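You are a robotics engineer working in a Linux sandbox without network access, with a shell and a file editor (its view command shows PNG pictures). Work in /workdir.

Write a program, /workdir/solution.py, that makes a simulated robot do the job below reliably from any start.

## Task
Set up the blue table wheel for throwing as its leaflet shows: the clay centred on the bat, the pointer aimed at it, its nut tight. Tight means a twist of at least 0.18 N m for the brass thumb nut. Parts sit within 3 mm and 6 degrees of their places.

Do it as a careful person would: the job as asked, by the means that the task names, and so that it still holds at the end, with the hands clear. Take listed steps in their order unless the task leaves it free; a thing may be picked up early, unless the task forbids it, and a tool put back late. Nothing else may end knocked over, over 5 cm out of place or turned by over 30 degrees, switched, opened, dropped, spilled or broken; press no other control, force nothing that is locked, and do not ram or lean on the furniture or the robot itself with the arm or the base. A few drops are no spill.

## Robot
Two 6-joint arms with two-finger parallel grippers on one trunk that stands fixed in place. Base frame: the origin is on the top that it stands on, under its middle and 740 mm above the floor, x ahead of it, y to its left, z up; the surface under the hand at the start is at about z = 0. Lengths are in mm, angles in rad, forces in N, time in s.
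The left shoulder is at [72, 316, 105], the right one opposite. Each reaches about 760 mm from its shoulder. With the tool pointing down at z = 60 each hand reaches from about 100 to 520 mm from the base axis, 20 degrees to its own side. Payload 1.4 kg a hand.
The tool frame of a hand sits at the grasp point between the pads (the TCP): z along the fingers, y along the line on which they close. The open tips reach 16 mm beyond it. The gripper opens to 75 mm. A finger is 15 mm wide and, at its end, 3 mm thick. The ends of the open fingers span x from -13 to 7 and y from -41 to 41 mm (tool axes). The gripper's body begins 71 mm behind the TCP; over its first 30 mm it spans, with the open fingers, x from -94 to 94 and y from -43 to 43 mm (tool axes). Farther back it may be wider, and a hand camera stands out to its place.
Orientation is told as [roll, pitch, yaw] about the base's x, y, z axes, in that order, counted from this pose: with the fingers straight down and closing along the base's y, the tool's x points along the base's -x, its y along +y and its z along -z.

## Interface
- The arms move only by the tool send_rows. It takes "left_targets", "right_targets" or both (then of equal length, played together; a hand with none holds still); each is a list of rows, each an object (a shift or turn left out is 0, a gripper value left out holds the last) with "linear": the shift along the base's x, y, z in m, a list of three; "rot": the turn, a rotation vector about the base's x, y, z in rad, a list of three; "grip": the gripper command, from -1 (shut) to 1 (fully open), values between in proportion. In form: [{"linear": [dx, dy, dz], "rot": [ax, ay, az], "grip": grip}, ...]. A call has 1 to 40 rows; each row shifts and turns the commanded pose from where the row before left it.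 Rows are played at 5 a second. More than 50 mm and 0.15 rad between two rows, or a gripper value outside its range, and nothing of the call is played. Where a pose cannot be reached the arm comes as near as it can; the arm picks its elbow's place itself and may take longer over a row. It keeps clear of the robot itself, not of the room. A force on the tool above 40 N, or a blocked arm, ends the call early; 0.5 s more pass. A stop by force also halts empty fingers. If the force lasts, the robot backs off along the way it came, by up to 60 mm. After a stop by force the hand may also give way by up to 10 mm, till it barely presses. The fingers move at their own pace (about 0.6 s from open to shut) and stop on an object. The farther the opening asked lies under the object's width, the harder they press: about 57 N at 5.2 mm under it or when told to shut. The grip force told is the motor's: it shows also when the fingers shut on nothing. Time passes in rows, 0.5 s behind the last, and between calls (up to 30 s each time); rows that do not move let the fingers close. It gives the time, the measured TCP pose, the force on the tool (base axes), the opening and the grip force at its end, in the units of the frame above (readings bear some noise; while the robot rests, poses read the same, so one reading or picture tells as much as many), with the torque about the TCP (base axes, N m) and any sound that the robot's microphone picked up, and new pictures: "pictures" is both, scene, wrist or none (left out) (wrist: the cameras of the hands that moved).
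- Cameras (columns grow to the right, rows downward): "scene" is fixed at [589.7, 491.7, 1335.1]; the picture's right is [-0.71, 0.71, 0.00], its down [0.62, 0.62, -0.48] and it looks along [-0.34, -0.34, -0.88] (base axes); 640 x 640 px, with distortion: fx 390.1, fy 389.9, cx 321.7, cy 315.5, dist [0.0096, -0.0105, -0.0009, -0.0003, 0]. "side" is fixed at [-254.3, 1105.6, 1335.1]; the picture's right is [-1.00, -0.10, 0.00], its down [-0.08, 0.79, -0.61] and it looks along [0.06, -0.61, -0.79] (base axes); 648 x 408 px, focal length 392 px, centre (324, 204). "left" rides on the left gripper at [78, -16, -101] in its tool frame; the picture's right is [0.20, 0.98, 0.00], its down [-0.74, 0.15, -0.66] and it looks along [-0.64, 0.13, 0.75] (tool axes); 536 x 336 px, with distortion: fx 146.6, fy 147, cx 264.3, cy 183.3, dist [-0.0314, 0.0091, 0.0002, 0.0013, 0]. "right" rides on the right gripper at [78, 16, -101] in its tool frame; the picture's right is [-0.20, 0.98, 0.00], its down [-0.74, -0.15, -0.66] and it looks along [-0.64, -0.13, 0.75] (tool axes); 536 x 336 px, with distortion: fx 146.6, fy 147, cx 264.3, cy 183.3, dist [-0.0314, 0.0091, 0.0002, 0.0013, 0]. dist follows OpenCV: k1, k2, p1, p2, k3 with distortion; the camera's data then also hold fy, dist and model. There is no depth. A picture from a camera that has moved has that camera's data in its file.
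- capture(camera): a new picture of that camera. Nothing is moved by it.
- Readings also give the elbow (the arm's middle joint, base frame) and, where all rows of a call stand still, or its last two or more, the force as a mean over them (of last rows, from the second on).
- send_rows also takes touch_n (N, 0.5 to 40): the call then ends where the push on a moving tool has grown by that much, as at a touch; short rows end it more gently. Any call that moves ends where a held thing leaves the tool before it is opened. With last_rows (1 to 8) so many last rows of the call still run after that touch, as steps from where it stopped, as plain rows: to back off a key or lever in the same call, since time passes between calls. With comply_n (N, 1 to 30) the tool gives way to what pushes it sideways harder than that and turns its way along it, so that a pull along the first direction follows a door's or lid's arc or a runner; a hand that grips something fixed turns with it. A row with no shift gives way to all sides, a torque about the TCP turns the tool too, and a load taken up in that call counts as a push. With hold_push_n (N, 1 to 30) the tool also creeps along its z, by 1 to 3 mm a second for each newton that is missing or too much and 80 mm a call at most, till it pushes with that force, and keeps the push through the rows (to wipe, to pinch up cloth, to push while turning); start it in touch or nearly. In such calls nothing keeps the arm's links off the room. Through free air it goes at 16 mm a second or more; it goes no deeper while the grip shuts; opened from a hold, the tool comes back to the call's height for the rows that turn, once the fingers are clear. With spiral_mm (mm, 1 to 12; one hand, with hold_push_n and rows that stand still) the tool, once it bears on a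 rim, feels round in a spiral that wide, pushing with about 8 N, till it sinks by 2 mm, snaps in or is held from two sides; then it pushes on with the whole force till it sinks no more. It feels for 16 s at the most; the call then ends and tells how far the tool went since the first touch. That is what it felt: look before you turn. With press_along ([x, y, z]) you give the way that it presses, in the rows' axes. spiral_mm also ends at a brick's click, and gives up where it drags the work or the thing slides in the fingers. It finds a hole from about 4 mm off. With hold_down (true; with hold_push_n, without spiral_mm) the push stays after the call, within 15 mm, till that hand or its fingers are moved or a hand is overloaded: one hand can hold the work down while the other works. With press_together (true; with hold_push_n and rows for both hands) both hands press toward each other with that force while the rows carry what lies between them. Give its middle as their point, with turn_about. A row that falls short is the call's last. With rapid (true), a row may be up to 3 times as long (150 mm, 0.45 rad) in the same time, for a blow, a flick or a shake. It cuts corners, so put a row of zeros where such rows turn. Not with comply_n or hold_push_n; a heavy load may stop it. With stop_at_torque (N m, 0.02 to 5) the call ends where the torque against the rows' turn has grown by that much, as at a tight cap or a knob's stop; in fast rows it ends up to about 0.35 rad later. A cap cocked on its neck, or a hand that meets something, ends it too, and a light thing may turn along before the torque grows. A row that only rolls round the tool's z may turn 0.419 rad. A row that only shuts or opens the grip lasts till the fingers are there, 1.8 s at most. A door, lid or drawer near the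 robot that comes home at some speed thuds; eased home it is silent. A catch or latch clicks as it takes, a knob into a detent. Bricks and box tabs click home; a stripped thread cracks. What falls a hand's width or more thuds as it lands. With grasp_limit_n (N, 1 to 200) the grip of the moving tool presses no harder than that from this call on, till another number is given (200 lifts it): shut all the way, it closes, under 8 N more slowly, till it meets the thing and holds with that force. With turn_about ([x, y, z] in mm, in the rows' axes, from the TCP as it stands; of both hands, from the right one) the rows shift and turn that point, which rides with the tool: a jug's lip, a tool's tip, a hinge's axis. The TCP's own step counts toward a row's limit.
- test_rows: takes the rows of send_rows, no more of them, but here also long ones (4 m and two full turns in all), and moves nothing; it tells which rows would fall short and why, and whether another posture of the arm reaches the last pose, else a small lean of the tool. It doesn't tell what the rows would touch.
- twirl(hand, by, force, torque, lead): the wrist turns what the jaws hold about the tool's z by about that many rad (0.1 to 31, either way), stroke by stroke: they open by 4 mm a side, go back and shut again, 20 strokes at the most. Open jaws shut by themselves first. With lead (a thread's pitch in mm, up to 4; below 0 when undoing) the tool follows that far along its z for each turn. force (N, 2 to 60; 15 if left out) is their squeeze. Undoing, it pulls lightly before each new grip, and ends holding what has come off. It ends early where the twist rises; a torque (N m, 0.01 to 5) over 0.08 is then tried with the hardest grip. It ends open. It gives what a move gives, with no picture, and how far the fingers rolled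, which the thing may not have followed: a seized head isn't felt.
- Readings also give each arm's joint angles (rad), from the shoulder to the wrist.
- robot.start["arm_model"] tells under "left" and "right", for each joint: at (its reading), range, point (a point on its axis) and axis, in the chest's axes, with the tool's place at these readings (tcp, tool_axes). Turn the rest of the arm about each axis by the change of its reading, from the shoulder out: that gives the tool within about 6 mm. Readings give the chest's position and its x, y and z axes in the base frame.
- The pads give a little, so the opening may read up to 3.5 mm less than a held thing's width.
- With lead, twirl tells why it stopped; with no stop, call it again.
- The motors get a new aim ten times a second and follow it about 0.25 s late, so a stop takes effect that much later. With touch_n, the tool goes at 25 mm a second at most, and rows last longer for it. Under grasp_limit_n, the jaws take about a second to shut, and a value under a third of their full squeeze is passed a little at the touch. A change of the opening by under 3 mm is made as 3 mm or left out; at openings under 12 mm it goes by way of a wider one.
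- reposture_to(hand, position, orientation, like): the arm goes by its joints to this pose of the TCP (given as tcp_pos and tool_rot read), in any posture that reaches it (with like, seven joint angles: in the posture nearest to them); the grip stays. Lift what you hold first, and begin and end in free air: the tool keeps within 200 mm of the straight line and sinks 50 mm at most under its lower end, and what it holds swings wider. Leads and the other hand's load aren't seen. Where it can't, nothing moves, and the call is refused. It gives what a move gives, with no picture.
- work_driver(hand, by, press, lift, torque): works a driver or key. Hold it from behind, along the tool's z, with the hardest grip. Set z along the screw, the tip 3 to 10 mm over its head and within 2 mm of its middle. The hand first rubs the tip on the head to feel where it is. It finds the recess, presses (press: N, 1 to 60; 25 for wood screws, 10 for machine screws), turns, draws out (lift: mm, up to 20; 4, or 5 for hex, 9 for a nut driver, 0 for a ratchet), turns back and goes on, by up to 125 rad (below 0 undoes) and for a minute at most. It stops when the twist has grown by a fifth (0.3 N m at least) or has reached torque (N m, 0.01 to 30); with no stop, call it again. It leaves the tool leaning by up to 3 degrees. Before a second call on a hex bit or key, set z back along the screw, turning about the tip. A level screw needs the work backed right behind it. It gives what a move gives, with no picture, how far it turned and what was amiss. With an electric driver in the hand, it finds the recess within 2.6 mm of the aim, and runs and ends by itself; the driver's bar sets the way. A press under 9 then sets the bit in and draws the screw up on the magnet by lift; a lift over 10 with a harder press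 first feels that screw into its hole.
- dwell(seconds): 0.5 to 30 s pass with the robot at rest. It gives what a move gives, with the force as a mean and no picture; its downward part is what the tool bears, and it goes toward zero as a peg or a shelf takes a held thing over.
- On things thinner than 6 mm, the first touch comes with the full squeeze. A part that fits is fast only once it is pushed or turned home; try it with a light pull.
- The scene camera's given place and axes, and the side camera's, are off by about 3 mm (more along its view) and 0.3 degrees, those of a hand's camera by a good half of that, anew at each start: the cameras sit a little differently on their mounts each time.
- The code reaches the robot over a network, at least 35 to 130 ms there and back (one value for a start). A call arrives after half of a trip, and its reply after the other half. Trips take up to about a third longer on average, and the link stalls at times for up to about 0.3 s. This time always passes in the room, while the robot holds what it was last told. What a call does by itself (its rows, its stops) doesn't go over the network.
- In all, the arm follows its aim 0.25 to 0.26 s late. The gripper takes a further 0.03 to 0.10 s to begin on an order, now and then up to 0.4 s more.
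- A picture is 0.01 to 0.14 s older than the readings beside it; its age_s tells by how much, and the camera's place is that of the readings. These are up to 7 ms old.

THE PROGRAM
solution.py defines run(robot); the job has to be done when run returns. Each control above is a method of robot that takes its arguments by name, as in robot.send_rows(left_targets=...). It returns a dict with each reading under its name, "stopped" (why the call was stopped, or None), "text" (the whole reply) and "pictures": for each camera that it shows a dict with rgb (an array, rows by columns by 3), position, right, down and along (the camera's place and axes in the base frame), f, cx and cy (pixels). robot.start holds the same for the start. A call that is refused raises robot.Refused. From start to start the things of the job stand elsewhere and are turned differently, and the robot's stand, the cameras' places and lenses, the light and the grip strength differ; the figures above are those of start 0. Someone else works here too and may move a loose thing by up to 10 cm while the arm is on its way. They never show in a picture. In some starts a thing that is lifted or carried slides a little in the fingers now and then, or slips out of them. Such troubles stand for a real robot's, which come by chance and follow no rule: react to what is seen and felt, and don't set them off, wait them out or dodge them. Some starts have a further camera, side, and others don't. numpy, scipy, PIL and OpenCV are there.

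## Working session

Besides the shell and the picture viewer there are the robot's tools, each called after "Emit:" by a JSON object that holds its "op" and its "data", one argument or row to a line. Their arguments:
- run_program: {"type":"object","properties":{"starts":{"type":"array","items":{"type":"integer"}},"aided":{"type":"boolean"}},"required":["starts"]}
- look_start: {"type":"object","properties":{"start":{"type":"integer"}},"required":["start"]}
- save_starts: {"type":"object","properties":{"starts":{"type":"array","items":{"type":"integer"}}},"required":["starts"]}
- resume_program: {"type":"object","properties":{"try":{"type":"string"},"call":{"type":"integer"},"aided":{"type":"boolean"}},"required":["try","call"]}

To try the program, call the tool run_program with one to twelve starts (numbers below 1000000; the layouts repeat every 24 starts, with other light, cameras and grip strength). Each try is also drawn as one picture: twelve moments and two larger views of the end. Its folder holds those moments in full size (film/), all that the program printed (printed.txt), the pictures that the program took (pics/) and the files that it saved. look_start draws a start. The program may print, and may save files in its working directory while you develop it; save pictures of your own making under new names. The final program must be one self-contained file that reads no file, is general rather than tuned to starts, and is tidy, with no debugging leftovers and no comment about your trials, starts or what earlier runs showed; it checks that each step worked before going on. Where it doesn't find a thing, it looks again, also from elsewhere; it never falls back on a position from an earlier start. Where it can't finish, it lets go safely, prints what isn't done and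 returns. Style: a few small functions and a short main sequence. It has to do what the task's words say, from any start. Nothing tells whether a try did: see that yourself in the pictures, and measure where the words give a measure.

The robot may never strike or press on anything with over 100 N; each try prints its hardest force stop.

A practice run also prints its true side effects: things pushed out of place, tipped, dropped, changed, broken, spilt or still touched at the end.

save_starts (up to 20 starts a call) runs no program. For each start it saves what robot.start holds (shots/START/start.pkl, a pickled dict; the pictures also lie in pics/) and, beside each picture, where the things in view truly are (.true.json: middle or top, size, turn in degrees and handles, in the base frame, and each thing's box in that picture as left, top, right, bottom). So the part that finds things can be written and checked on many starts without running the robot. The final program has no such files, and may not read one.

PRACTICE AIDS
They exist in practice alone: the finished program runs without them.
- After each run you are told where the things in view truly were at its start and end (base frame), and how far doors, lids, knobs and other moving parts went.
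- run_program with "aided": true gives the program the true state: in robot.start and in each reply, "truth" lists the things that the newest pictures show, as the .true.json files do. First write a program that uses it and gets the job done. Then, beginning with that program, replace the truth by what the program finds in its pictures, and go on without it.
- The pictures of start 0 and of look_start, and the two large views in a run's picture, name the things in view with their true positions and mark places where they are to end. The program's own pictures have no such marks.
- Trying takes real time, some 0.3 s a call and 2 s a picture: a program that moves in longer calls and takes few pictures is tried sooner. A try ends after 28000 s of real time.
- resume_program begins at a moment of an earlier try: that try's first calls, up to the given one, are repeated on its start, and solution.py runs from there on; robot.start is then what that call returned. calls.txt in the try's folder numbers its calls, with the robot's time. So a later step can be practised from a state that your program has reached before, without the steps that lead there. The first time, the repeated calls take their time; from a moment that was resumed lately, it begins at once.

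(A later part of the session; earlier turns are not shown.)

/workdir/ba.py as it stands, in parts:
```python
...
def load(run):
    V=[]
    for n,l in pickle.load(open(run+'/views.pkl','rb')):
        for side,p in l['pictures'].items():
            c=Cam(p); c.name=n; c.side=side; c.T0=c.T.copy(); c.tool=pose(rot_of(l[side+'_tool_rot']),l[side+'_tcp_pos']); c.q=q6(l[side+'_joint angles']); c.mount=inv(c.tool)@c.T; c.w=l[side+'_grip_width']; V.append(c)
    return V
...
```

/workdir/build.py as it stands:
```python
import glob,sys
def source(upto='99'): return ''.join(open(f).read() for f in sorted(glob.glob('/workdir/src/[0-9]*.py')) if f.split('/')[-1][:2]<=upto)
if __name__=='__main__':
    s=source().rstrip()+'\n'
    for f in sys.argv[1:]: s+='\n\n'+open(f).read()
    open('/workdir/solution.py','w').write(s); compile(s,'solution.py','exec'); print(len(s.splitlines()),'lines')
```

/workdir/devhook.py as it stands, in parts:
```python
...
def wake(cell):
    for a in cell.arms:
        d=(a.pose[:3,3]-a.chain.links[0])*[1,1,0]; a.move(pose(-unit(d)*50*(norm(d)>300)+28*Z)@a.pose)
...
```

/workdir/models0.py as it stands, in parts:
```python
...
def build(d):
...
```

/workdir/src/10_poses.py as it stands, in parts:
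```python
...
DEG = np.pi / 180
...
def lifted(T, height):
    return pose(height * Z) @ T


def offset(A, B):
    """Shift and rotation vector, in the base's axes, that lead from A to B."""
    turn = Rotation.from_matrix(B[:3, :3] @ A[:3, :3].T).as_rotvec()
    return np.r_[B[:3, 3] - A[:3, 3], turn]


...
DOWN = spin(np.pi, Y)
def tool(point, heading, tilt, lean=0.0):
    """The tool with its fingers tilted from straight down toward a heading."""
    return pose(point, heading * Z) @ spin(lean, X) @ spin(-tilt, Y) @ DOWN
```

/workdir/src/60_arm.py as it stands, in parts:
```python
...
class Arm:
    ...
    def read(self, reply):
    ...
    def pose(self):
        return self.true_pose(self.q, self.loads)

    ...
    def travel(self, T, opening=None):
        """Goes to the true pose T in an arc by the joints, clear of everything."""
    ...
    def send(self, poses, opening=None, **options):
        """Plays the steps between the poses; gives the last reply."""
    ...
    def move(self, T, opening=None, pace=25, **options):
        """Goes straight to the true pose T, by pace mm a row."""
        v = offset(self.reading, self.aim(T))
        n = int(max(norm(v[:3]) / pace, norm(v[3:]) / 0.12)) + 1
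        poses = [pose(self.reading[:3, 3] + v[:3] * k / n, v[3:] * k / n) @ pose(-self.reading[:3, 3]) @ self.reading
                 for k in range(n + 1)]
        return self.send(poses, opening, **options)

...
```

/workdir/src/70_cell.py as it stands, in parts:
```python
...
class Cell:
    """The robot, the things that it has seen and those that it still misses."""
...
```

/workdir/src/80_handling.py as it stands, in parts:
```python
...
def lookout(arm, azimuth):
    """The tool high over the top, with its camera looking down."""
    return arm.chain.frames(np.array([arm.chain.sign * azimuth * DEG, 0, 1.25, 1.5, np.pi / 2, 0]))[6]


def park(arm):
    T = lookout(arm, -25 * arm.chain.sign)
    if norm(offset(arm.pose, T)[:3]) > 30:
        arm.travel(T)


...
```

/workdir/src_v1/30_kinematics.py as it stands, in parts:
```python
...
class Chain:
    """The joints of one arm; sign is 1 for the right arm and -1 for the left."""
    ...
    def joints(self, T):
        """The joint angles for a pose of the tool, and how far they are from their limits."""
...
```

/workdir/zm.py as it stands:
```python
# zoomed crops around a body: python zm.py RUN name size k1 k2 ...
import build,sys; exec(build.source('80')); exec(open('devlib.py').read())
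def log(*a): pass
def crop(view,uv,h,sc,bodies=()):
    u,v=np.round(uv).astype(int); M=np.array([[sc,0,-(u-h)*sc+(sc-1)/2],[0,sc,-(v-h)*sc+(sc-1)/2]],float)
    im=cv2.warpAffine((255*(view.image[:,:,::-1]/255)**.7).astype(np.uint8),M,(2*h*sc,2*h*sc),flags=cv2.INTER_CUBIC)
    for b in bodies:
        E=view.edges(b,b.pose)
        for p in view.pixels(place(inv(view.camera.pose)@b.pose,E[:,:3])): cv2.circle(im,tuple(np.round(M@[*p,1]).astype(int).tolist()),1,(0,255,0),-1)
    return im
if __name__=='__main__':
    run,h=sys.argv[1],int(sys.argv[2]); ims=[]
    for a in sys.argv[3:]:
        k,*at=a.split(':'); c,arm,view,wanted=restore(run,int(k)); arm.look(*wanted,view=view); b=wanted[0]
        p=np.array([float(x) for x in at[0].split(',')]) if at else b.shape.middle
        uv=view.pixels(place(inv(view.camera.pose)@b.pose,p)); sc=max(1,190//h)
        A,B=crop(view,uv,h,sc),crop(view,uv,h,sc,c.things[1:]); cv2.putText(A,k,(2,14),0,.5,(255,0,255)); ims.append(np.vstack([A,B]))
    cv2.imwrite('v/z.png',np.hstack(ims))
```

View /workdir/v/z.png

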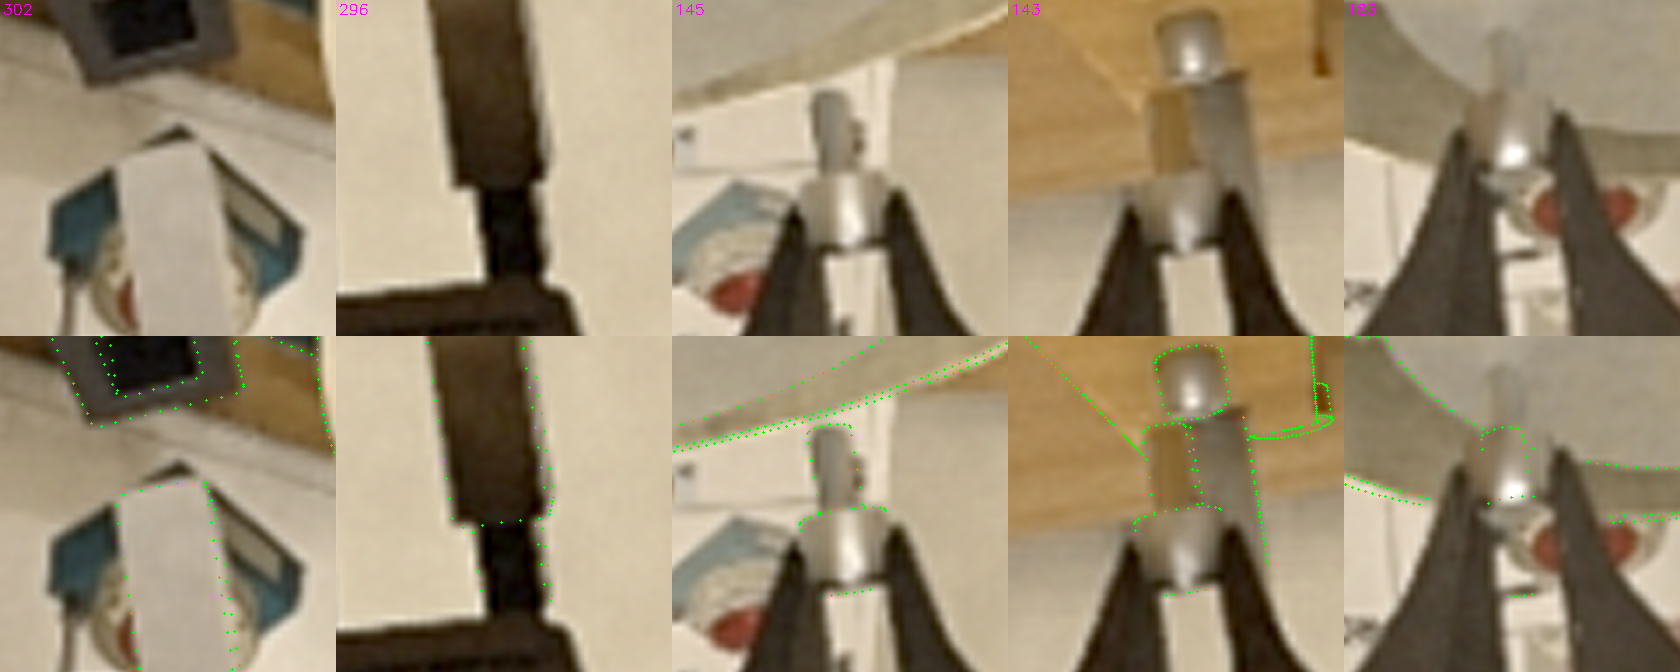

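```bash
cd /workdir && sed -E 's/ +/ /g; s/\[ /[/g; s/ \]/]/g' runs/016_start1/log.txt | awk '/PLAN pin/{f=1} /PLAN bat/{f=0} f' | sed -E 's/ (whee|pan|bat|rack|nut|poin|ball|post):[0-9.!]+(\([^)]*\))?//g; s/ M \[[^]]*\]//' | cut -c1-190
```

```text
PLAN pin left 0.75 False
 route 0.88 0.09
131 t196.7 l n23 at [357.4 -185.6 79.4] want [-22.3 -413.8 -69.5] lag [1.8 -0.9 0.3] F [-2.3 3.4 -1.1] w 29.8 0.1 
 look132 l [-0.6 -0.2 1.2 -0. -0.1 -0.1] PIN:0.65 pin:0.66
133 t198.4 l n1 at [355. -184.5 77.8] want [-0.8 2.1 -0.4] lag [-0.9 -0.8 -2.7] F [1.6 -2.1 0.2] w 29.8 0.1 
134 t199.2 l n1 at [355.7 -183.3 79.7] want [0.9 0.8 2.8] lag [-0.2 0.5 -0.9] F [-0.7 0. -0.1] w 29.8 0.1 
135 t200.0 l n1 at [355.9 -184.2 81.7] want [0.2 -0.5 0.9] lag [-0. -0.4 1.2] F [0.9 -1.4 -0.1] w 29.8 0.1 
136 t200.8 l n1 at [355.7 -183.9 80.6] want [0. 0.4 -1.2] lag [-0.2 -0.1 0.1] F [2.2 -2.3 0.8] w 29.8 0.0 
 look137 l [-0.4 0.1 -0.7 0.1 0.1 -0.] PIN:0.74 pin:0.73
138 t202.6 l n1 at [355.3 -182.2 66.3] want [0.5 -0.2 -13.7] lag [-0.7 1.6 0.] F [2. -2.3 0.5] w 29.8 0.0 
139 t203.4 l n1 at [355. -183.1 66.1] want [0.6 -1.5 -0.1] lag [-0.9 0.6 -0.1] F [-0.6 1.2 -0.3] w 29.8 0.1 
140 t204.2 l n1 at [356. -184.5 65.5] want [0.9 -0.6 0.1] lag [0.1 -0.8 -0.6] F [1.5 -1.2 -0.2] w 29.8 0.1 
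141 t204.9 l n1 at [357.3 -184.3 67.7] want [-0.1 0.8 0.6] lag [1.4 -0.5 1.5] F [-0.5 1.1 -1.1] w 29.8 0.1 
 look142 l [-1.4 -0.9 -0.1 -0. 0. -0.2] PIN:0.62 pin:0.75
143 t207.3 l n4 {'touch_n': 10} at [355.2 -183.2 50.2] want [-0.4 1.1 -19.] lag [-0.4 0.6 1.6] F [1. 0.3 0.6] w 29.8 0.2 
144 t208.1 l n1 {'touch_n': 10} at [355.5 -183.4 47.] want [0.4 -0.6 -1.6] lag [-0.2 0.3 -1.6] F [-1.9 2.6 -0.4] w 29.8 0.1 
145 t208.9 l n1 {'touch_n': 10} at [356.3 -184.7 50.] want [0.2 -0.3 1.6] lag [0.7 -0.9 1.4] F [-0.8 1.7 -0.8] w 29.8 0.1 
146 t209.7 l n1 {'touch_n': 10} at [355.6 -184.5 48.7] want [-0.7 0.9 -1.4] lag [-0.1 -0.8 0.1] F [-0.1 1.6 -0.6] w 29.8 0.1 
 look147 l [-0. 0.1 0.4 0. -0. 0.] PIN:0.78 pin:0.62
148 t211.6 l n1 {'grasp_limit_n': 200} at [355.1 -184.2 47.4] want [0. 0. 0.] lag [-0.4 0.2 -1.5] F [-1.5 1.1 0.5] w 10.5 50.5 
149 t213.0 l n4 at [355.3 -183.8 66.] want [0.1 0.4 20.] lag [0.2 0.4 -1.5] F [-1. 1.1 -1.4] w 10.6 50.7 
150 t213.8 l n1 at [355.2 -184.6 81.6] want [0.1 0.3 15.] lag [-0.2 -0.7 0.7] F [0.2 1.1 -1.2] w 10.6 50.9 
 look151 l [0.3 0.3 -0. 0.1 -0. 0.1] PIN*:0.72!9([-10.5 -1.6 -2.5]10.7) pin:0.76
 route 0.96 0.04
152 t221.5 l n30 at [378.3 294.7 157.2] want [19.1 479. 67.1] lag [1.1 2.1 1.] F [1.5 -0.1 -0.3] w 10.6 51.1 
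 look153 l [-0.4 -0. -0.3 -0.2 0.1 0.] PIN*:0.64([-0.3 0. -1.5]1.6) HEAD:0.86
154 t223.4 l n1 at [374.8 291.1 155.] want [-0.8 -3.3 -2.6] lag [-2.3 -0.3 0.6] F [1.4 -1.1 -0.1] w 10.6 51.5 
155 t224.2 l n1 at [377. 291. 154.1] want [2.3 0.3 -0.7] lag [-0.1 -0.4 -0.2] F [-0.4 -0.4 -0.7] w 10.6 50.8 
 look156 l [-0.2 0.3 0.1 -0. 0. -0.] PIN*:0.70([0.2 -0. -0.1]1.9) HEAD:0.87
157 t226.0 l n1 at [377.9 291.4 143.8] want [0.2 -0. -10.4] lag [0.7 0. -0.] F [2. 1. 2.1] w 10.6 51.4 
158 t226.8 l n1 at [377.6 291.1 144.3] want [-0.9 -0. -0.] lag [0.6 -0.2 0.5] F [0.9 0.6 1.] w 10.6 51.2 
159 t227.6 l n1 at [377.7 291.3 144.1] want [-0.6 0.2 -0.5] lag [0.7 0. 0.3] F [-2.1 -1.1 0.7] w 10.6 51.5 
160 t228.4 l n1 at [377.5 290.8 143.8] want [-0.7 -0. -0.3] lag [0.5 -0.5 0.] F [0.9 0.7 0.9] w 10.6 50.9 
 look161 l [0. -0.2 -0.2 0. 0. -0.] PIN*:0.65!7([0.8 -0.3 -3.2]1.9) HEAD:0.80!5
162 t230.5 l n1 at [376.9 290.1 140.5] want [0.5 -1.4 -7.7] lag [-1.1 0.8 4.6] F [-1.3 2.5 13.5] w 10.6 50.9 
163 t231.3 l n1 at [379.1 284.4 137.6] want [1. -0.8 -4.7] lag [1.2 -4.9 1.8] F [-2.1 0.7 10.7] w 10.6 50.7 
164 t232.1 l n1 at [379.4 284.3 136.6] want [-1.2 4.9 -1.8] lag [1.5 -5. 0.8] F [-0.4 0.1 12.] w 10.6 51.2 
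165 t232.9 l n1 at [379.7 286.3 136.9] want [-1.5 5. -0.8] lag [1.7 -3. 1.] F [-2.6 -1.1 8.4] w 10.6 50.8 
 look166 l [0.3 -2. 1. -0.5 -0.2 -0.2] PIN*:0.83!6([0.6 -0.2 -2.3]0.2) head:0.41
167 t235.1 l n12 {'touch_n': 5} at [380.9 282.1 139.7] want [-1.3 3.2 -22.5] lag [2.2 -5.7 24.3] F [-1.4 -0.8 0.1] w 10.6 51.3 stopped in row 3 (left hand): the force on the tool changed by 
 left 20.53855263006338
 look168 l [-0.5 1.1 -1.1 0.4 0.3 0.1] PIN*:0.62 head:0.45
169 t245.3 l n3 {'hold_push_n': 10, 'spiral_mm': 4, 'press_along': [0, 0, -1]} at [382.2 280.3 130.7] want [0. 0. 0.] lag [1.7 -3.1 -7.8] F [-0.1 1.1 1.8] w 10.6 50.7 stopped in row 3 (left 
 look170 l [-0.1 1.1 -0.3 0.2 0.1 0.1] PIN*:0.73([-0.4 0.1 1.]0.5) head:0.41
 SEAT [3.56 -7.29 11.13 -4.49 -1.84 -0.96]
171 t247.4 l n1 at [386.1 282.4 131.6] want [0. 0. 0.] lag [4.1 1.1 1.2] F [-0.4 -0.4 0.6] w 29.5 0.0 
172 t248.9 l n4 at [381.6 282.2 162.2] want [0. -0. 32.] lag [-4.9 -0.3 -1.5] F [-0.3 -0.4 -0.5] w 29.5 0.0 
 look173 l [-0.4 -0.5 0.2 -0.1 0. -0.1] PIN:0.66!8([0.4 3.7 -6.]1.3) head:0.87
 FREE [3.98 -3.6 5.14 -5.55 -1.27 -1.29]
PLAN pin right 0.75 False
 route 1.0 0.0
174 t256.0 l n26 at [318.8 420.6 263.5] want [-66.4 139.4 101.9] lag [0.3 0.6 -1.] F [1. 1.1 2.1] w 29.5 0.1 
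 route 0.93 0.09
175 t260.3 r n18 at [393.3 -180.4 80.5] want [71.9 251.4 -181.1] lag [-0.5 -1. -0.2] F [0.6 0.1 0.4] w 30.2 0.0 
 look176 r [3.7 -0.3 1.1 0.3 0.4 -0.2] PIN:0.73 head:0.93
177 t262.1 r n1 at [393.6 -178.4 79.4] want [-3.1 1.8 -0.8] lag [-0.5 0.5 -1.2] F [2.7 -0.3 0.4] w 30.2 0.0 
178 t262.9 r n1 at [394.5 -178.7 80.6] want [0.5 -0.6 1.2] lag [0.4 0.3 0.] F [-0.1 0.8 -0.6] w 30.2 0.1 
 look179 r [-0.6 1.2 -0.4 0.2 0.2 0.3] PIN:0.76 head:0.97
180 t264.7 r n1 at [394.7 -178.7 67.9] want [-0. -1.5 -14.2] lag [0.4 0.4 1.6] F [0.2 0.3 1.3] w 30.2 0.1 
181 t265.5 r n1 at [393.8 -179.6 65.] want [-0.6 -0.4 -1.7] lag [-0.4 -0.5 -1.2] F [1.5 -0.5 0.3] w 30.2 0.1 
182 t266.3 r n1 at [395.2 -178.2 66.9] want [0.4 0.5 1.2] lag [1. 0.9 0.8] F [-1.2 -1.3 -0.8] w 30.2 0.0 
183 t267.1 r n1 at [395. -178.3 66.7] want [-1. -0.9 -0.8] lag [0.8 0.8 0.6] F [-1.6 -0.3 -1.2] w 30.2 0.0 
 look184 r [0.1 0.2 0.1 0. 0. -0.] PIN:0.75 head:0.99
185 t269.5 r n4 {'touch_n': 10} at [392.8 -179.8 48.5] want [-1.2 -1. -18.4] lag [-1.5 -0.8 -0.2] F [-0.4 -0.7 0.7] w 30.2 0.2 
186 t270.2 r n1 {'touch_n': 10} at [393.7 -179.3 48.2] want [1.4 0.8 0.2] lag [-0.5 -0.3 -0.5] F [1.5 0.1 0.8] w 30.2 0.0 
187 t271.0 r n1 {'touch_n': 10} at [395.3 -179.7 48.8] want [0.5 0.3 0.4] lag [1.1 -0.6 0.2] F [-0.6 -0.2 0.2] w 30.2 0.0 
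188 t271.8 r n1 {'touch_n': 10} at [394.3 -177.8 48.6] want [-1.1 0.6 -0.2] lag [0. 1.3 -0.] F [1.4 0.1 0.4] w 30.2 0.0 
 look189 r [-0. -0.5 -0.1 -0. 0. -0.1] PIN:0.72 head:0.97
190 t274.2 r n1 {'grasp_limit_n': 200} at [394. -178.4 48.2] want [0. 0. 0.] lag [-0.3 -0.2 -0.4] F [1.1 0.5 0.7] w 10.4 50.9 
191 t275.9 r n4 at [394.3 -179.3 67.4] want [0.4 -0. 20.1] lag [0.2 -0.9 -0.8] F [0.2 0.5 -2.] w 0.0 36.6 stopped in row 4 (right hand): the held thing left the tool; the commanded pose is n
192 t276.6 r n1 at [395. -178.9 80.1] want [0.3 -0. 15.1] lag [0.6 0.3 -2.4] F [0.5 0.1 0.1] w 0.0 37.0 
 look193 r [-0.5 0.2 0. 0.1 0. 0.1] PIN*:0.53([-0.4 2. 0.6]4.4) head:0.88
 route 1.0 0.0
194 t281.9 r n18 at [372.7 163.2 168.2] want [-26.9 342.4 77.6] lag [-1. 1.1 4.3] F [-0.8 -1.8 0.] w 0.0 36.7 
 look195 r [-2.7 1.9 -7. -0.5 0.1 -0.1] PIN*:0.19 HEAD:0.87!5 pin:0.71
196 t283.9 r n1 at [373.1 161.5 159.9] want [4.5 -3.5 2.7] lag [-1.2 -0.2 -3.8] F [-1.7 -1.5 -0.4] w 0.0 37.3 
197 t284.8 r n1 at [375.4 162.3 167.7] want [1.2 0.3 3.7] lag [1.2 0.5 4.2] F [-2. -2.4 -1.7] w 0.0 37.1 
198 t285.5 r n1 at [373.6 159.8 159.2] want [-1.2 -0.5 -4.2] lag [-0.8 -2. -4.5] F [1.6 3. 1.5] w 0.0 36.1 
199 t286.3 r n1 at [374.8 163.5 166.1] want [0.8 2. 4.5] lag [0.5 1.7 2.6] F [0.5 1.8 0.2] w 0.0 36.5 
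 look200 r [-0.6 0.7 -1.3 -0.1 0.1 0.1] PIN*:0.21 HEAD:0.85 pin:0.63
201 t288.4 r n1 at [374.4 160.5 154.2] want [0.5 -1.4 -9.3] lag [-0.1 -1.5 0.2] F [3.2 4.2 2.1] w 0.0 36.7 
202 t289.1 r n1 at [374.4 161.8 155.7] want [0.1 1.5 -0.6] lag [-0.1 -0.2 2.1] F [-0.9 -1.9 -0.5] w 0.0 37.2 
203 t289.9 r n1 at [375.1 163.3 154.] want [0.1 0.2 -2.1] lag [0.6 1.3 0.5] F [-0.9 -2.7 -0.3] w 0.0 37.1 
204 t290.8 r n1 at [373.9 161.5 150.8] want [-0.6 -1.3 -0.5] lag [-0.6 -0.5 -2.9] F [1.9 3.7 0.6] w 0.0 36.9 
 look205 r [-0.9 0.7 -0.2 -0. 0. 0.1] PIN*:0.18 HEAD:0.89 pin:0.51
206 t292.7 r n1 at [374.2 162.2 148.7] want [1.6 -0.1 -1.7] lag [-0.5 0.1 0.1] F [2.4 2.7 1.8] w 0.0 36.9 
 look207 r [-0.7 0.5 0.8 0.1 -0. 0.1] PIN*:0.13 pin:0.50 head:0.86
208 t295.0 r n12 {'touch_n': 5} at [374.2 162.7 144.7] want [0.1 -1.9 -23.8] lag [-0.5 0.6 15.3] F [1.4 2.6 0.8] w 0.0 36.7 stopped in row 3 (right hand): the force on the tool changed by as
 left 11.168833485553137
 look209 r [-0.2 0.4 -0.6 -0.1 0. 0.1] PIN*:0.42([5.4 -0.4 1.1]2.0) pin:0.43 head:0.89
210 t314.5 r n3 {'hold_push_n': 10, 'spiral_mm': 4, 'press_along': [0, 0, -1]} at [375.9 163.7 124.6] want [0. 0. 0.] lag [1.7 0.5 -19.5] F [-5. -4.1 11.2] w 0.0 36.4 ['the right tool went s
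 look211 r [-0. -0.6 2.6 0.1 -0.1 0.] PIN*:0.60!5([-0.7 0.5 0.4]2.7) pin:0.39 head:0.59
 SEAT [-0.65 -0.76 -10.3 1.65 0.67 0.41]
212 t318.1 r n1 at [379.3 161.5 133.3] want [0. 0. 0.] lag [3.5 -1.6 6.] F [0.8 0.2 4.3] w 30.0 0.0 
213 t319.5 r n4 at [378.1 164.6 151.2] want [0.6 0.3 32.2] lag [-1.5 2.9 -13.2] F [-1.5 -3. -1.8] w 30.0 0.0 
 look214 r [1.1 -1. -0. -0.1 -0.1 -0.3] PIN:0.00 pin:0.32 head:0.60!7
 FREE [-0.58 -0.88 -10.28 1.64 0.68 0.43]
```

```bash
cd /workdir && cat > cm.py <<'E'
import pickle,glob,sys,numpy as np
np.set_printoptions(precision=1,suppress=True,linewidth=200,floatmode='fixed',sign=' ')
REC,_=pickle.load(open(glob.glob(f'runs/{sys.argv[1]}*')[0]+'/rec.pkl','rb')); h=sys.argv[2]; a,b=map(int,sys.argv[3:5])
cmd=np.array(REC[a][2][h+'_tcp_pos']); last=cmd.copy()
for k in range(a+1,b):
    c,o,r=REC[k]; rows=o.get(h+'_targets',[]); want=sum((np.array(x['linear'])*1000 for x in rows),np.zeros(3)); cmd=cmd+want; p=np.array(r[h+'_tcp_pos'])
    print(k,r['time'],len(rows),'want',want,'moved',p-last,'vs cum',p-cmd,'q',np.round(np.array(r[h+'_joint angles'])*1000).astype(int),(r['stopped'] or '')[:20]); last=p
E
python cm.py 016_start1 right 193 209; python - <<'E'
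import pickle
REC,_=pickle.load(open('/workdir/runs/016_start1/rec.pkl','rb')); print(REC[197][2]['text']); print(REC[191][2]['text'][:400])
E
python zm.py 016_start1 24 147 151 153 161 189 193
```

```text
194 281.9 18 want [-26.9 342.4  77.6] moved [-27.9 343.5  81.9] vs cum [-1.0  1.1  4.3] q [ 1030   883     0   497  1100  1761   185] 
195 282.7 1 want [ 0.0  0.0  0.0] moved [-0.1  0.1 -0.2] vs cum [-1.1  1.2  4.1] q [ 1030   883     0   497  1100  1761   187] 
196 283.9 1 want [ 4.5 -3.5  2.7] moved [ 3.3 -3.7 -1.1] vs cum [-2.3  1.0  0.4] q [ 1019   869     0   527  1086  1758   182] 
197 284.8 1 want [ 1.2  0.3  3.7] moved [ 2.4  0.8  7.9] vs cum [-1.1  1.5  4.5] q [ 1014   899     0   442  1127  1745   180] 
198 285.5 1 want [-1.2 -0.5 -4.2] moved [-2.0 -2.5 -8.7] vs cum [-1.9 -0.5  0.0] q [ 1016   869     0   527  1091  1747   176] 
199 286.3 1 want [ 0.8  2.0  4.5] moved [ 1.3  3.7  7.1] vs cum [-1.3  1.3  2.7] q [ 1018   904     0   440  1126  1749   175] 
200 287.1 1 want [ 0.0  0.0  0.0] moved [-0.4 -0.8 -2.1] vs cum [-1.7  0.5  0.6] q [ 1018   902     0   450  1126  1749   175] 
201 288.4 1 want [ 0.5 -1.4 -9.3] moved [ 0.4 -2.9 -9.1] vs cum [-1.9 -1.0  0.8] q [ 1014   827     0   627  1023  1749   175] 
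202 289.1 1 want [ 0.1  1.5 -0.6] moved [ 0.0  1.3  1.5] vs cum [-2.0 -1.3  2.9] q [ 1016   831     0   618  1021  1749   175] 
203 289.9 1 want [ 0.1  0.2 -2.1] moved [ 0.7  1.5 -1.6] vs cum [-1.4  0.0  3.4] q [ 1016   838     0   613  1019  1749   175] 
204 290.8 1 want [-0.6 -1.3 -0.5] moved [-1.2 -1.8 -3.4] vs cum [-1.9 -0.5  0.5] q [ 1016   826     0   648  1005  1749   175] 
205 291.6 1 want [ 0.0  0.0  0.0] moved [ 0.0  0.0 -0.3] vs cum [-1.9 -0.5  0.2] q [ 1016   826     0   648  1005  1749   175] 
206 292.7 1 want [ 1.6 -0.1 -1.7] moved [ 1.1  0.0 -1.6] vs cum [-2.4 -0.4  0.2] q [ 1014   824     0   658   997  1749   175] 
207 293.5 1 want [ 0.0  0.0  0.0] moved [ 1.0  1.3  3.8] vs cum [-1.4  0.9  4.0] q [ 1014   826     0   644   997  1749   175] 
208 295.0 12 want [  0.1  -1.9 -23.8] moved [-0.4 -1.3 -8.5] vs cum [-1.9  1.5 19.3] q [ 1014   813     0   695   969  1749   173] stopped in row 3 (ri
time: 284.8
left_tcp_pos: [319.6, 425.2, 261.6]
left_tool_rot: [0.026, -0.382, 0.375]
left_contact_force: [0.9, 0.5, 0.8]
left_wrist_torque: [0.02, -0.01, -0.01]
left_grip_width: 29.5
left_finger_force: 0.1
left_joint angles: [-0.44, 0.016, 0.0, 1.246, 1.497, 1.573, -0.059]
left_elbow: [81.8, 309.9, 369.0]
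right_tcp_pos: [377.5, 170.1, 169.7]
right_tool_rot: [-0.03, -0.691, 0.784]
right_contact_force: [-2.0, -2.4, -1.7]
right_wrist_torque: [0.01, 0.0, -0.04]
right_grip_width: 0.0
right_finger_force: 37.1
right_joint angles: [1.014, 0.899, 0.0, 0.442, 1.127, 1.745, 0.18]
right_elbow: [179.9, -108.2, 269.1]
right joints allow a turn about the tool's z of: [1.92, -2.269]
chest position: [0.0, 0.1, 105.1]
chest axes: [[1.0, 0.0, 0.0], [0.0, 1.0, 0.0], [0.0, 0.0, 1.0]]
time: 275.9
left_tcp_pos: [319.4, 425.3, 261.6]
left_tool_rot: [0.026, -0.382, 0.375]
left_contact_force: [1.3, 1.5, 1.9]
left_wrist_torque: [0.03, 0.02, 0.0]
left_grip_width: 29.5
left_finger_force: 0.0
left_joint angles: [-0.44, 0.016, 0.0, 1.246, 1.497, 1.574, -0.059]
left_elbow: [81.8, 309.9, 369.0]
right_tcp_pos: [398.8, -170.9, 68.5]
right_tool_rot: [0.032, -0.714, 0.264]
right_contact_force
```

View /workdir/v/z.png

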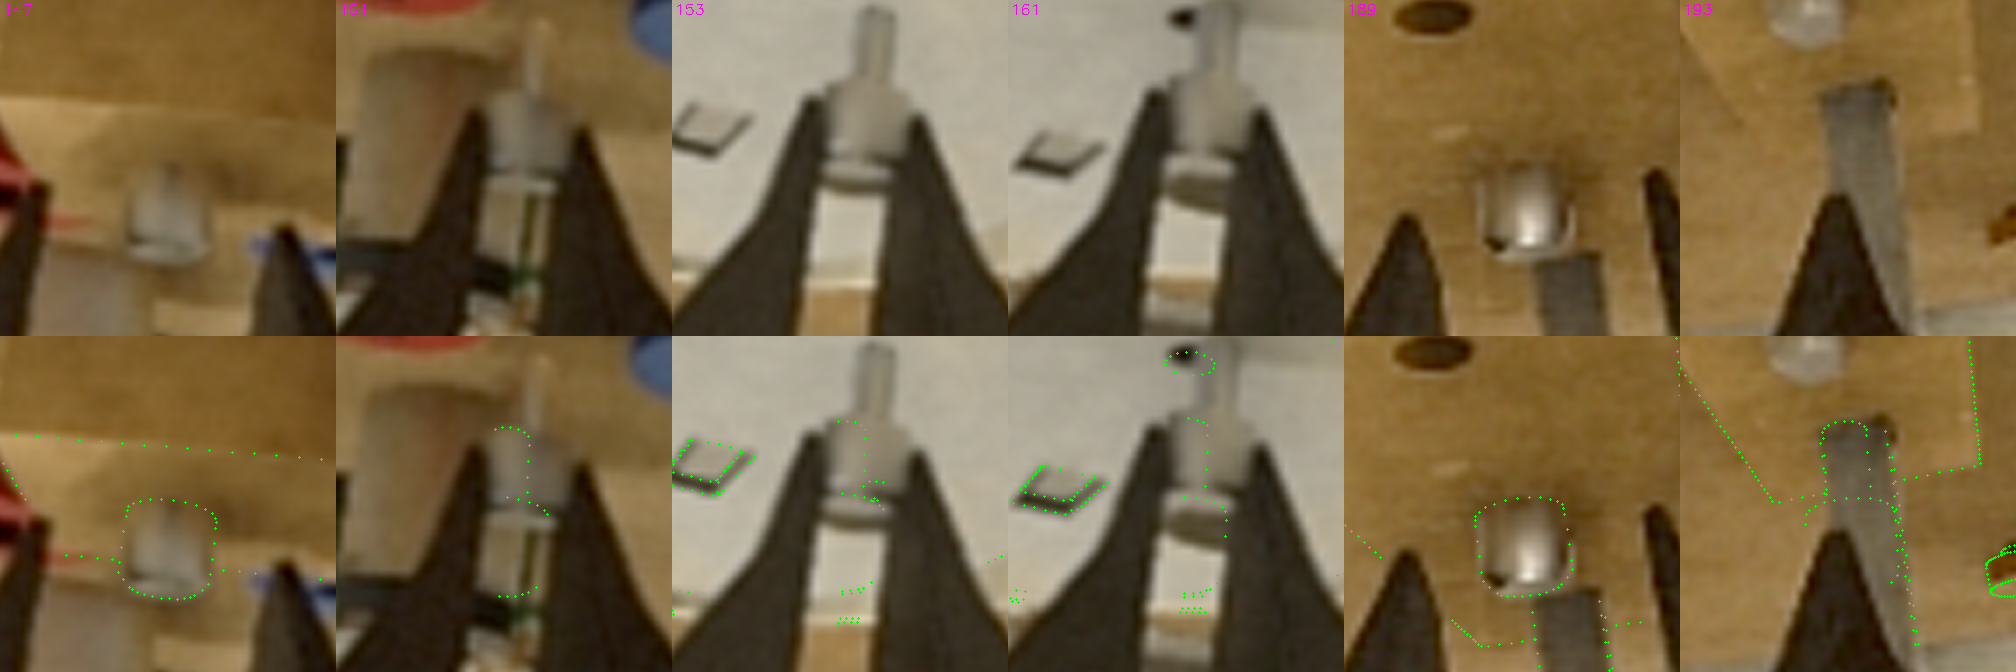

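```bash
cd /workdir && cat > cm2.py <<'E'
import build,sys,glob; exec(build.source('60')); exec(open('devlib.py').read())
REC,_=pickle.load(open(glob.glob(f'runs/{sys.argv[1]}*')[0]+'/rec.pkl','rb')); h=sys.argv[2]; a,b=map(int,sys.argv[3:5]); ch=Chain(1 if h=='right' else -1)
def rd(r): return pose(r[h+'_tcp_pos'], Rotation.from_euler('xyz', r[h+'_tool_rot']).as_rotvec()) @ DOWN
cmd=rd(REC[0][2]); lq=ch.joints(cmd)[0]
for k in range(1,b):
    c,o,r=REC[k]; rows=o.get(h+'_targets',[])
    if not rows: continue
    for x in rows: cmd=pose(cmd[:3,3]+np.array(x['linear'])*1000,x['rot'])@pose(-cmd[:3,3])@cmd
    if r['stopped']: cmd=rd(r)
    q=ch.joints(cmd)[0]; qr=ch.joints(rd(r))[0]
    f=lambda v:' '.join(f'{x*1000:5.0f}' for x in v)
    if k>=a: print(f'{k:3d} {len(rows):2d} dq',f(q-lq),' err',f(qr-q),' mm',offset(cmd,rd(r))[:3].round(1),(r['stopped'] or '')[:12])
    lq=q
E
python cm2.py 016_start1 right 0 208
```

```text
  2  3 dq    -1  -195   151    44    -0    -1  err    -0     7    -3    -4    -0    -0  mm [ 2.  -0.1 -1.5] 
 10 13 dq   787  -240  -176    30     7    -3  err     2     4     4    -4    -0     4  mm [ 0.2  1.3 -1.8] 
 11  1 dq     0     0     0     0     0     0  err     1     3     3    -4    -1     3  mm [ 0.3  1.3 -1.5] 
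 12 10 dq  -619    -0     1    -3    -2    -9  err     8     2    -1     4     4     5  mm [-0.8  1.6 -0.6] 
 13  1 dq     0     0     0     0     0     0  err     6     2    -0     3     4     6  mm [-0.7  1.3 -0.7] 
 14  9 dq  -619    46   -38   -12   -46    -7  err     2    -6     8     0     4     2  mm [-1.7  0.8 -0.3] 
175 18 dq   807  -107   965 -1165    69    90  err     2    -0    -3    13     3    -0  mm [-2.  -0.3 -0.5] 
176  1 dq     0     0     0     0     0     0  err     2    -0    -3    13     3    -0  mm [-2.  -0.3 -0.5] 
177  1 dq    14   -17    26   -23    16     7  err     1     2    -1    12    -5    -3  mm [-2.5  0.2 -1.7] 
178  1 dq     1    -2    -2     2     7     3  err     2     2     0     8    -4    -4  mm [-2.1  0.5 -1.7] 
179  1 dq     0     0     0     0     0     0  err     2     2     0     8    -4    -4  mm [-2.   0.5 -1.7] 
180  1 dq    -1    18    43   -59     6     1  err     7     2    -6    14     5     1  mm [-1.6  1.  -0.1] 
181  1 dq    -4     0     6    -6   -10    -5  err     9     0     2     5    14     4  mm [-2.   0.5 -1.4] 
182  1 dq    -3     2    -9     9    -9    -4  err     7    -1     3    -3     7     7  mm [-1.   1.4 -0.6] 
183  1 dq     2     1    -1     7     6    -3  err     6    -1     5    -9     2     9  mm [-0.2  2.2 -0. ] 
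184  1 dq     0     0     0     0     0     0  err     6    -1     5    -9     2    10  mm [-0.2  2.3 -0. ] 
185  4 dq     1    28    50   -73     5    -2  err     7    -2     2     2     7    12  mm [-1.7  1.5 -0.2] 
186  1 dq    -1     1     2   -11    -5    -2  err     8    -2     3     3     9     9  mm [-2.1  1.3 -0.7] 
187  1 dq    -1    -0    -1    -1    -2     4  err     8     0     0     3    13     7  mm [-1.   0.7 -0.5] 
188  1 dq     0    -3     3     0    -5     2  err    10     1     0     0     9     5  mm [-1.   2.  -0.6] 
189  1 dq     0     0     0     0     0     0  err    10     1    -0     1     9     5  mm [-1.   2.  -0.5] 
190  1 dq     0     0     0     0     0     0  err     9     1     1     1     9     5  mm [-1.3  1.8 -0.9] 
191  4 dq     6   -32   -49    81     6     3  err     0     0     0     0     0     0  mm [0. 0. 0.] stopped in r
192  1 dq    -0   -19   -45    65    -0    -0  err     0     7     2    -7     1     1  mm [ 0.6  0.3 -2.4] 
193  1 dq     0     0     0     0     0     0  err     0     7     2    -7     1     1  mm [ 0.7  0.3 -2.4] 
194 18 dq   657   963 -1681   775   155   105  err     1     8   -22     9    -1    -0  mm [-0.3  1.4  2. ] 
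195  1 dq     0     0     0     0     0     0  err     2     7   -20     7    -1    -0  mm [-0.4  1.5  1.8] 
196  1 dq   -13    -2    -6     4   -13   -10  err     5    -6    20   -13     6     5  mm [-1.6  1.3 -2. ] 
197  1 dq    -3    16   -44    23    -7    -5  err     2    14   -34    14     3     8  mm [-0.4  1.8  2.2] 
198  1 dq     3   -19    51   -26     4    -3  err     1    -6    18    -7    -2     6  mm [-1.1 -0.2 -2.3] 
199  1 dq     2    18   -48    20     4     2  err     1    13   -26    12    -2     4  mm [-0.6  1.6  0.3] 
200  1 dq     0     0     0     0     0     0  err     1    14   -22    14    -2     4  mm [-1.   0.8 -1.8] 
201  1 dq    -3   -67   167  -104    -2     0  err     0     6   -10    13    -2     4  mm [-1.1 -0.7 -1.6] 
202  1 dq     1     3    -2    -4     0    -0  err     1     7   -19    20     1     5  mm [-1.2 -0.9  0.5] 
203  1 dq    -1    -1     9    -7    -3    -1  err     1    12   -28    20     2     5  mm [-0.6  0.3  1. ] 
204  1 dq    -1    -5     9     0    -1    -1  err     2     3     0     5     4     5  mm [-1.2 -0.2 -1.9] 
205  1 dq     0     0     0     0     0     0  err     2     4    -1     6     4     6  mm [-1.2 -0.2 -2.2] 
206  1 dq    -3   -10    28   -23    -3    -2  err     4    12   -19    19     7     7  mm [-1.7 -0.1 -2.1] 
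207  1 dq     0     0     0     0     0     0  err     3    13   -31    19     6     6  mm [-0.7  1.2  1.7] 
```

```bash
cd /workdir && cat > x3.py <<'E'
def go(robot):
    cell=Cell(robot); wake(cell); left,right=cell.arms; rng=np.random.default_rng(1)
    def nudge(arm,v,n,zeros=0):
        P=[pose(arm.reading[:3,3]+v[:3]*k/n,v[3:]*k/n)@pose(-arm.reading[:3,3])@arm.reading for k in range(n+1)]
        arm.send(P+[P[-1]]*zeros)
    for arm,T in ((right,tool((482,128,175),45*DEG,45*DEG)),(right,tool((380,72,165),45*DEG,25*DEG)),(left,tool((380,188,165),-20*DEG,25*DEG))):
        park(arm.other); arm.travel(lookout(arm,0)); arm.travel(lifted(T,40),20)
        for name,n,zeros,g,dz in (('1row g1',1,0,1,2),('3row g1',3,0,1,2),('3row g.6',3,0,.6,2),('3row+2 g1',3,2,1,2),('6row g1',6,0,1,2),('6row g.6',6,0,.6,2),('3row g.6 dz1',3,0,.6,1)):
            E=[]
            for trial in range(4):
                arm.move(pose([*rng.normal(size=2)*2,8*dz])@T,pace=8)
                for k in range(8):
                    v=offset(arm.reading,lifted(T,(7-k)*dz)); v*=g; v[2]=-dz
                    nudge(arm,v,n,zeros); e=offset(lifted(T,(7-k)*dz),arm.reading); E.append(e)
            E=np.array(E).reshape(4,8,6); r=norm(E[:,:,:2],axis=2)
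            print(arm.side,name.ljust(13),'lat by step',np.sqrt((r**2).mean(0)).round(1),'late xy rms',np.sqrt((E[:,3:,:2]**2).mean((0,1))).round(2),'z',E[:,3:,2].mean().round(1),E[:,3:,2].std().round(1),'rot',np.degrees(np.sqrt((E[:,3:,3:]**2).mean())).round(2))
        arm.move(lifted(T,60))
E
python build.py devhook.py x3.py
```

```text
1267 lines
```

Emit:
{"op": "run_program", "data": {
  "starts": [1]
}}

```text
start 1: the program ran to its end; ended at 7 s after 4 calls; force stops 0; side effects: none; picture: runs/017_start1/film.png
truly, at the start (base frame, mm): splash pan half middle [375.0, 437.0, 20.0], turned -1.0 degrees; splash pan half middle [373.0, 587.0, 20.0], turned -4.0 degrees; aluminium head middle [315.0, -14.0, 10.0], turned -92.0 degrees; small red bat middle [491.0, -3.0, 33.0], turned -92.0 degrees; stiff clay ball middle [221.0, -149.0, 22.0], turned -119.0 degrees; bat pin middle [362.0, -183.0, 29.0], turned -75.0 degrees; bat pin middle [405.0, -171.0, 29.0], turned -75.0 degrees; gauge post middle [453.0, -158.0, 72.0], turned -75.0 degrees; gauge pointer middle [538.0, 434.0, 8.0], turned -89.0 degrees; brass thumb nut middle [630.0, -73.0, 7.0], turned -105.0 degrees; table wheel middle [380.0, 230.0, 56.0], turned -90.0 degrees; banded barrel middle [360.0, -360.0, 37.0], turned -90.0 degrees; blue bar die middle [416.0, -270.0, 5.0], turned -90.0 degrees; red strap die middle [338.0, -270.0, 5.0], turned -90.0 degrees; clay slug middle [475.0, -355.0, 24.0], turned -90.0 degrees; white piston middle [495.0, -270.0, 19.0], turned -90.0 degrees
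truly, at the end (base frame, mm): splash pan half middle [375.0, 437.0, 20.0], turned -1.0 degrees; splash pan half middle [373.0, 587.0, 20.0], turned -4.0 degrees; aluminium head middle [315.0, -14.0, 10.0], turned -92.0 degrees; small red bat middle [491.0, -3.0, 33.0], turned -92.0 degrees; stiff clay ball middle [221.0, -149.0, 22.0], turned -119.0 degrees; bat pin middle [362.0, -183.0, 29.0], turned -75.0 degrees; bat pin middle [405.0, -171.0, 29.0], turned -75.0 degrees; gauge post middle [453.0, -158.0, 72.0], turned -75.0 degrees; gauge pointer middle [538.0, 434.0, 8.0], turned -89.0 degrees; brass thumb nut middle [630.0, -73.0, 7.0], turned -105.0 degrees; banded barrel middle [360.0, -360.0, 37.0], turned -90.0 degrees; red strap die middle [338.0, -270.0, 5.0], turned -90.0 degrees; blue bar die middle [416.0, -270.0, 5.0], turned -90.0 degrees; yellow coil die middle [260.0, -270.0, 5.0], turned -90.0 degrees; die ring middle [265.0, -360.0, 7.0], turned -90.0 degrees; clay slug middle [475.0, -355.0, 24.0], turned -90.0 degrees
FAILED the right arm cannot reach its goal
```

```bash
cd /workdir && sed -i 's/tool((482,128,175),45\*DEG,45\*DEG)/tool((478,124,165),45*DEG,55*DEG)/; s/lifted(T,40),20/lifted(T,25),20/; s/arm.move(lifted(T,60))/arm.move(lifted(T,25))/' x3.py && python build.py devhook.py x3.py && python - <<'E'
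import build; exec(build.source('60'))
c=Chain(1)
for h in (0,25): print(c.joints(lifted(tool((478,124,165),45*DEG,55*DEG),h)), c.joints(lifted(tool((380,72,165),45*DEG,25*DEG),h))[1],Chain(-1).joints(lifted(tool((380,188,165),-20*DEG,25*DEG),h))[1])
E
```

```text
1267 lines
(array([0.79415655, 0.61452186, 1.1243357 , 0.44282202, 1.57797075,
       0.00502369]), np.float64(0.4960276770930022)) 0.10964473603551028 0.5125432945039721
(array([0.79415655, 0.63093136, 0.99785363, 0.5528946 , 1.57797075,
       0.00502369]), np.float64(0.3658489738169874)) -0.04095774954033459 0.4110984782054492
```

Emit:
{"op": "run_program", "data": {
  "starts": [1]
}}

```text
start 1: the program ran to its end; ended at 355 s after 259 calls; force stops 0; side effects: none; picture: runs/018_start1/film.png
truly, at the start (base frame, mm): splash pan half middle [375.0, 437.0, 20.0], turned -1.0 degrees; splash pan half middle [373.0, 587.0, 20.0], turned -4.0 degrees; aluminium head middle [315.0, -14.0, 10.0], turned -92.0 degrees; small red bat middle [491.0, -3.0, 33.0], turned -92.0 degrees; stiff clay ball middle [221.0, -149.0, 22.0], turned -119.0 degrees; bat pin middle [362.0, -183.0, 29.0], turned -75.0 degrees; bat pin middle [405.0, -171.0, 29.0], turned -75.0 degrees; gauge post middle [453.0, -158.0, 72.0], turned -75.0 degrees; gauge pointer middle [538.0, 434.0, 8.0], turned -89.0 degrees; brass thumb nut middle [630.0, -73.0, 7.0], turned -105.0 degrees; table wheel middle [380.0, 230.0, 56.0], turned -90.0 degrees; banded barrel middle [360.0, -360.0, 37.0], turned -90.0 degrees; blue bar die middle [416.0, -270.0, 5.0], turned -90.0 degrees; red strap die middle [338.0, -270.0, 5.0], turned -90.0 degrees; clay slug middle [475.0, -355.0, 24.0], turned -90.0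 degrees; white piston middle [495.0, -270.0, 19.0], turned -90.0 degrees
truly, at the end (base frame, mm): splash pan half middle [375.0, 437.0, 20.0], turned -1.0 degrees; splash pan half middle [373.0, 587.0, 20.0], turned -4.0 degrees; aluminium head middle [315.0, -14.0, 10.0], turned -92.0 degrees; small red bat middle [491.0, -3.0, 33.0], turned -92.0 degrees; stiff clay ball middle [221.0, -149.0, 22.0], turned -119.0 degrees; bat pin middle [362.0, -183.0, 29.0], turned -75.0 degrees; bat pin middle [405.0, -171.0, 29.0], turned -75.0 degrees; gauge post middle [453.0, -158.0, 72.0], turned -75.0 degrees; gauge pointer middle [538.0, 434.0, 8.0], turned -89.0 degrees; brass thumb nut middle [630.0, -73.0, 7.0], turned -105.0 degrees; banded barrel middle [360.0, -360.0, 37.0], turned -90.0 degrees; red strap die middle [338.0, -270.0, 5.0], turned -90.0 degrees; blue bar die middle [416.0, -270.0, 5.0], turned -90.0 degrees; yellow coil die middle [260.0, -270.0, 5.0], turned -90.0 degrees; die ring middle [265.0, -360.0, 7.0], turned -90.0 degrees; clay slug middle [475.0, -355.0, 24.0], turned -90.0 degrees
right 1row g1       lat by step [0.7 1.  0.8 0.7 0.6 0.6 0.7 1. ] late xy rms [0.48 0.53] z -1.5 2.5 rot 0.16
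right 3row g1       lat by step [1.1 0.8 1.1 0.6 0.9 0.8 0.5 0.9] late xy rms [0.55 0.5 ] z -1.3 1.8 rot 0.17
right 3row g.6      lat by step [1.6 1.2 0.7 0.4 0.6 0.5 1.1 0.5] late xy rms [0.53 0.41] z -0.8 1.9 rot 0.14
right 3row+2 g1     lat by step [0.8 1.1 0.9 0.9 0.5 0.8 0.6 0.4] late xy rms [0.44 0.52] z -0.5 1.5 rot 0.17
right 6row g1       lat by step [0.9 1.2 1.1 1.1 1.1 0.6 0.9 0.7] late xy rms [0.53 0.75] z 0.7 1.9 rot 0.16
right 6row g.6      lat by step [1.1 1.  1.2 1.  0.5 0.4 0.6 0.9] late xy rms [0.54 0.45] z 0.0 1.9 rot 0.17
right 3row g.6 dz1  lat by step [1.3 0.6 0.5 0.8 1.2 0.8 0.7 0.8] late xy rms [0.61 0.65] z 0.5 2.4 rot 0.17
FAILED the right arm cannot reach its goal
```

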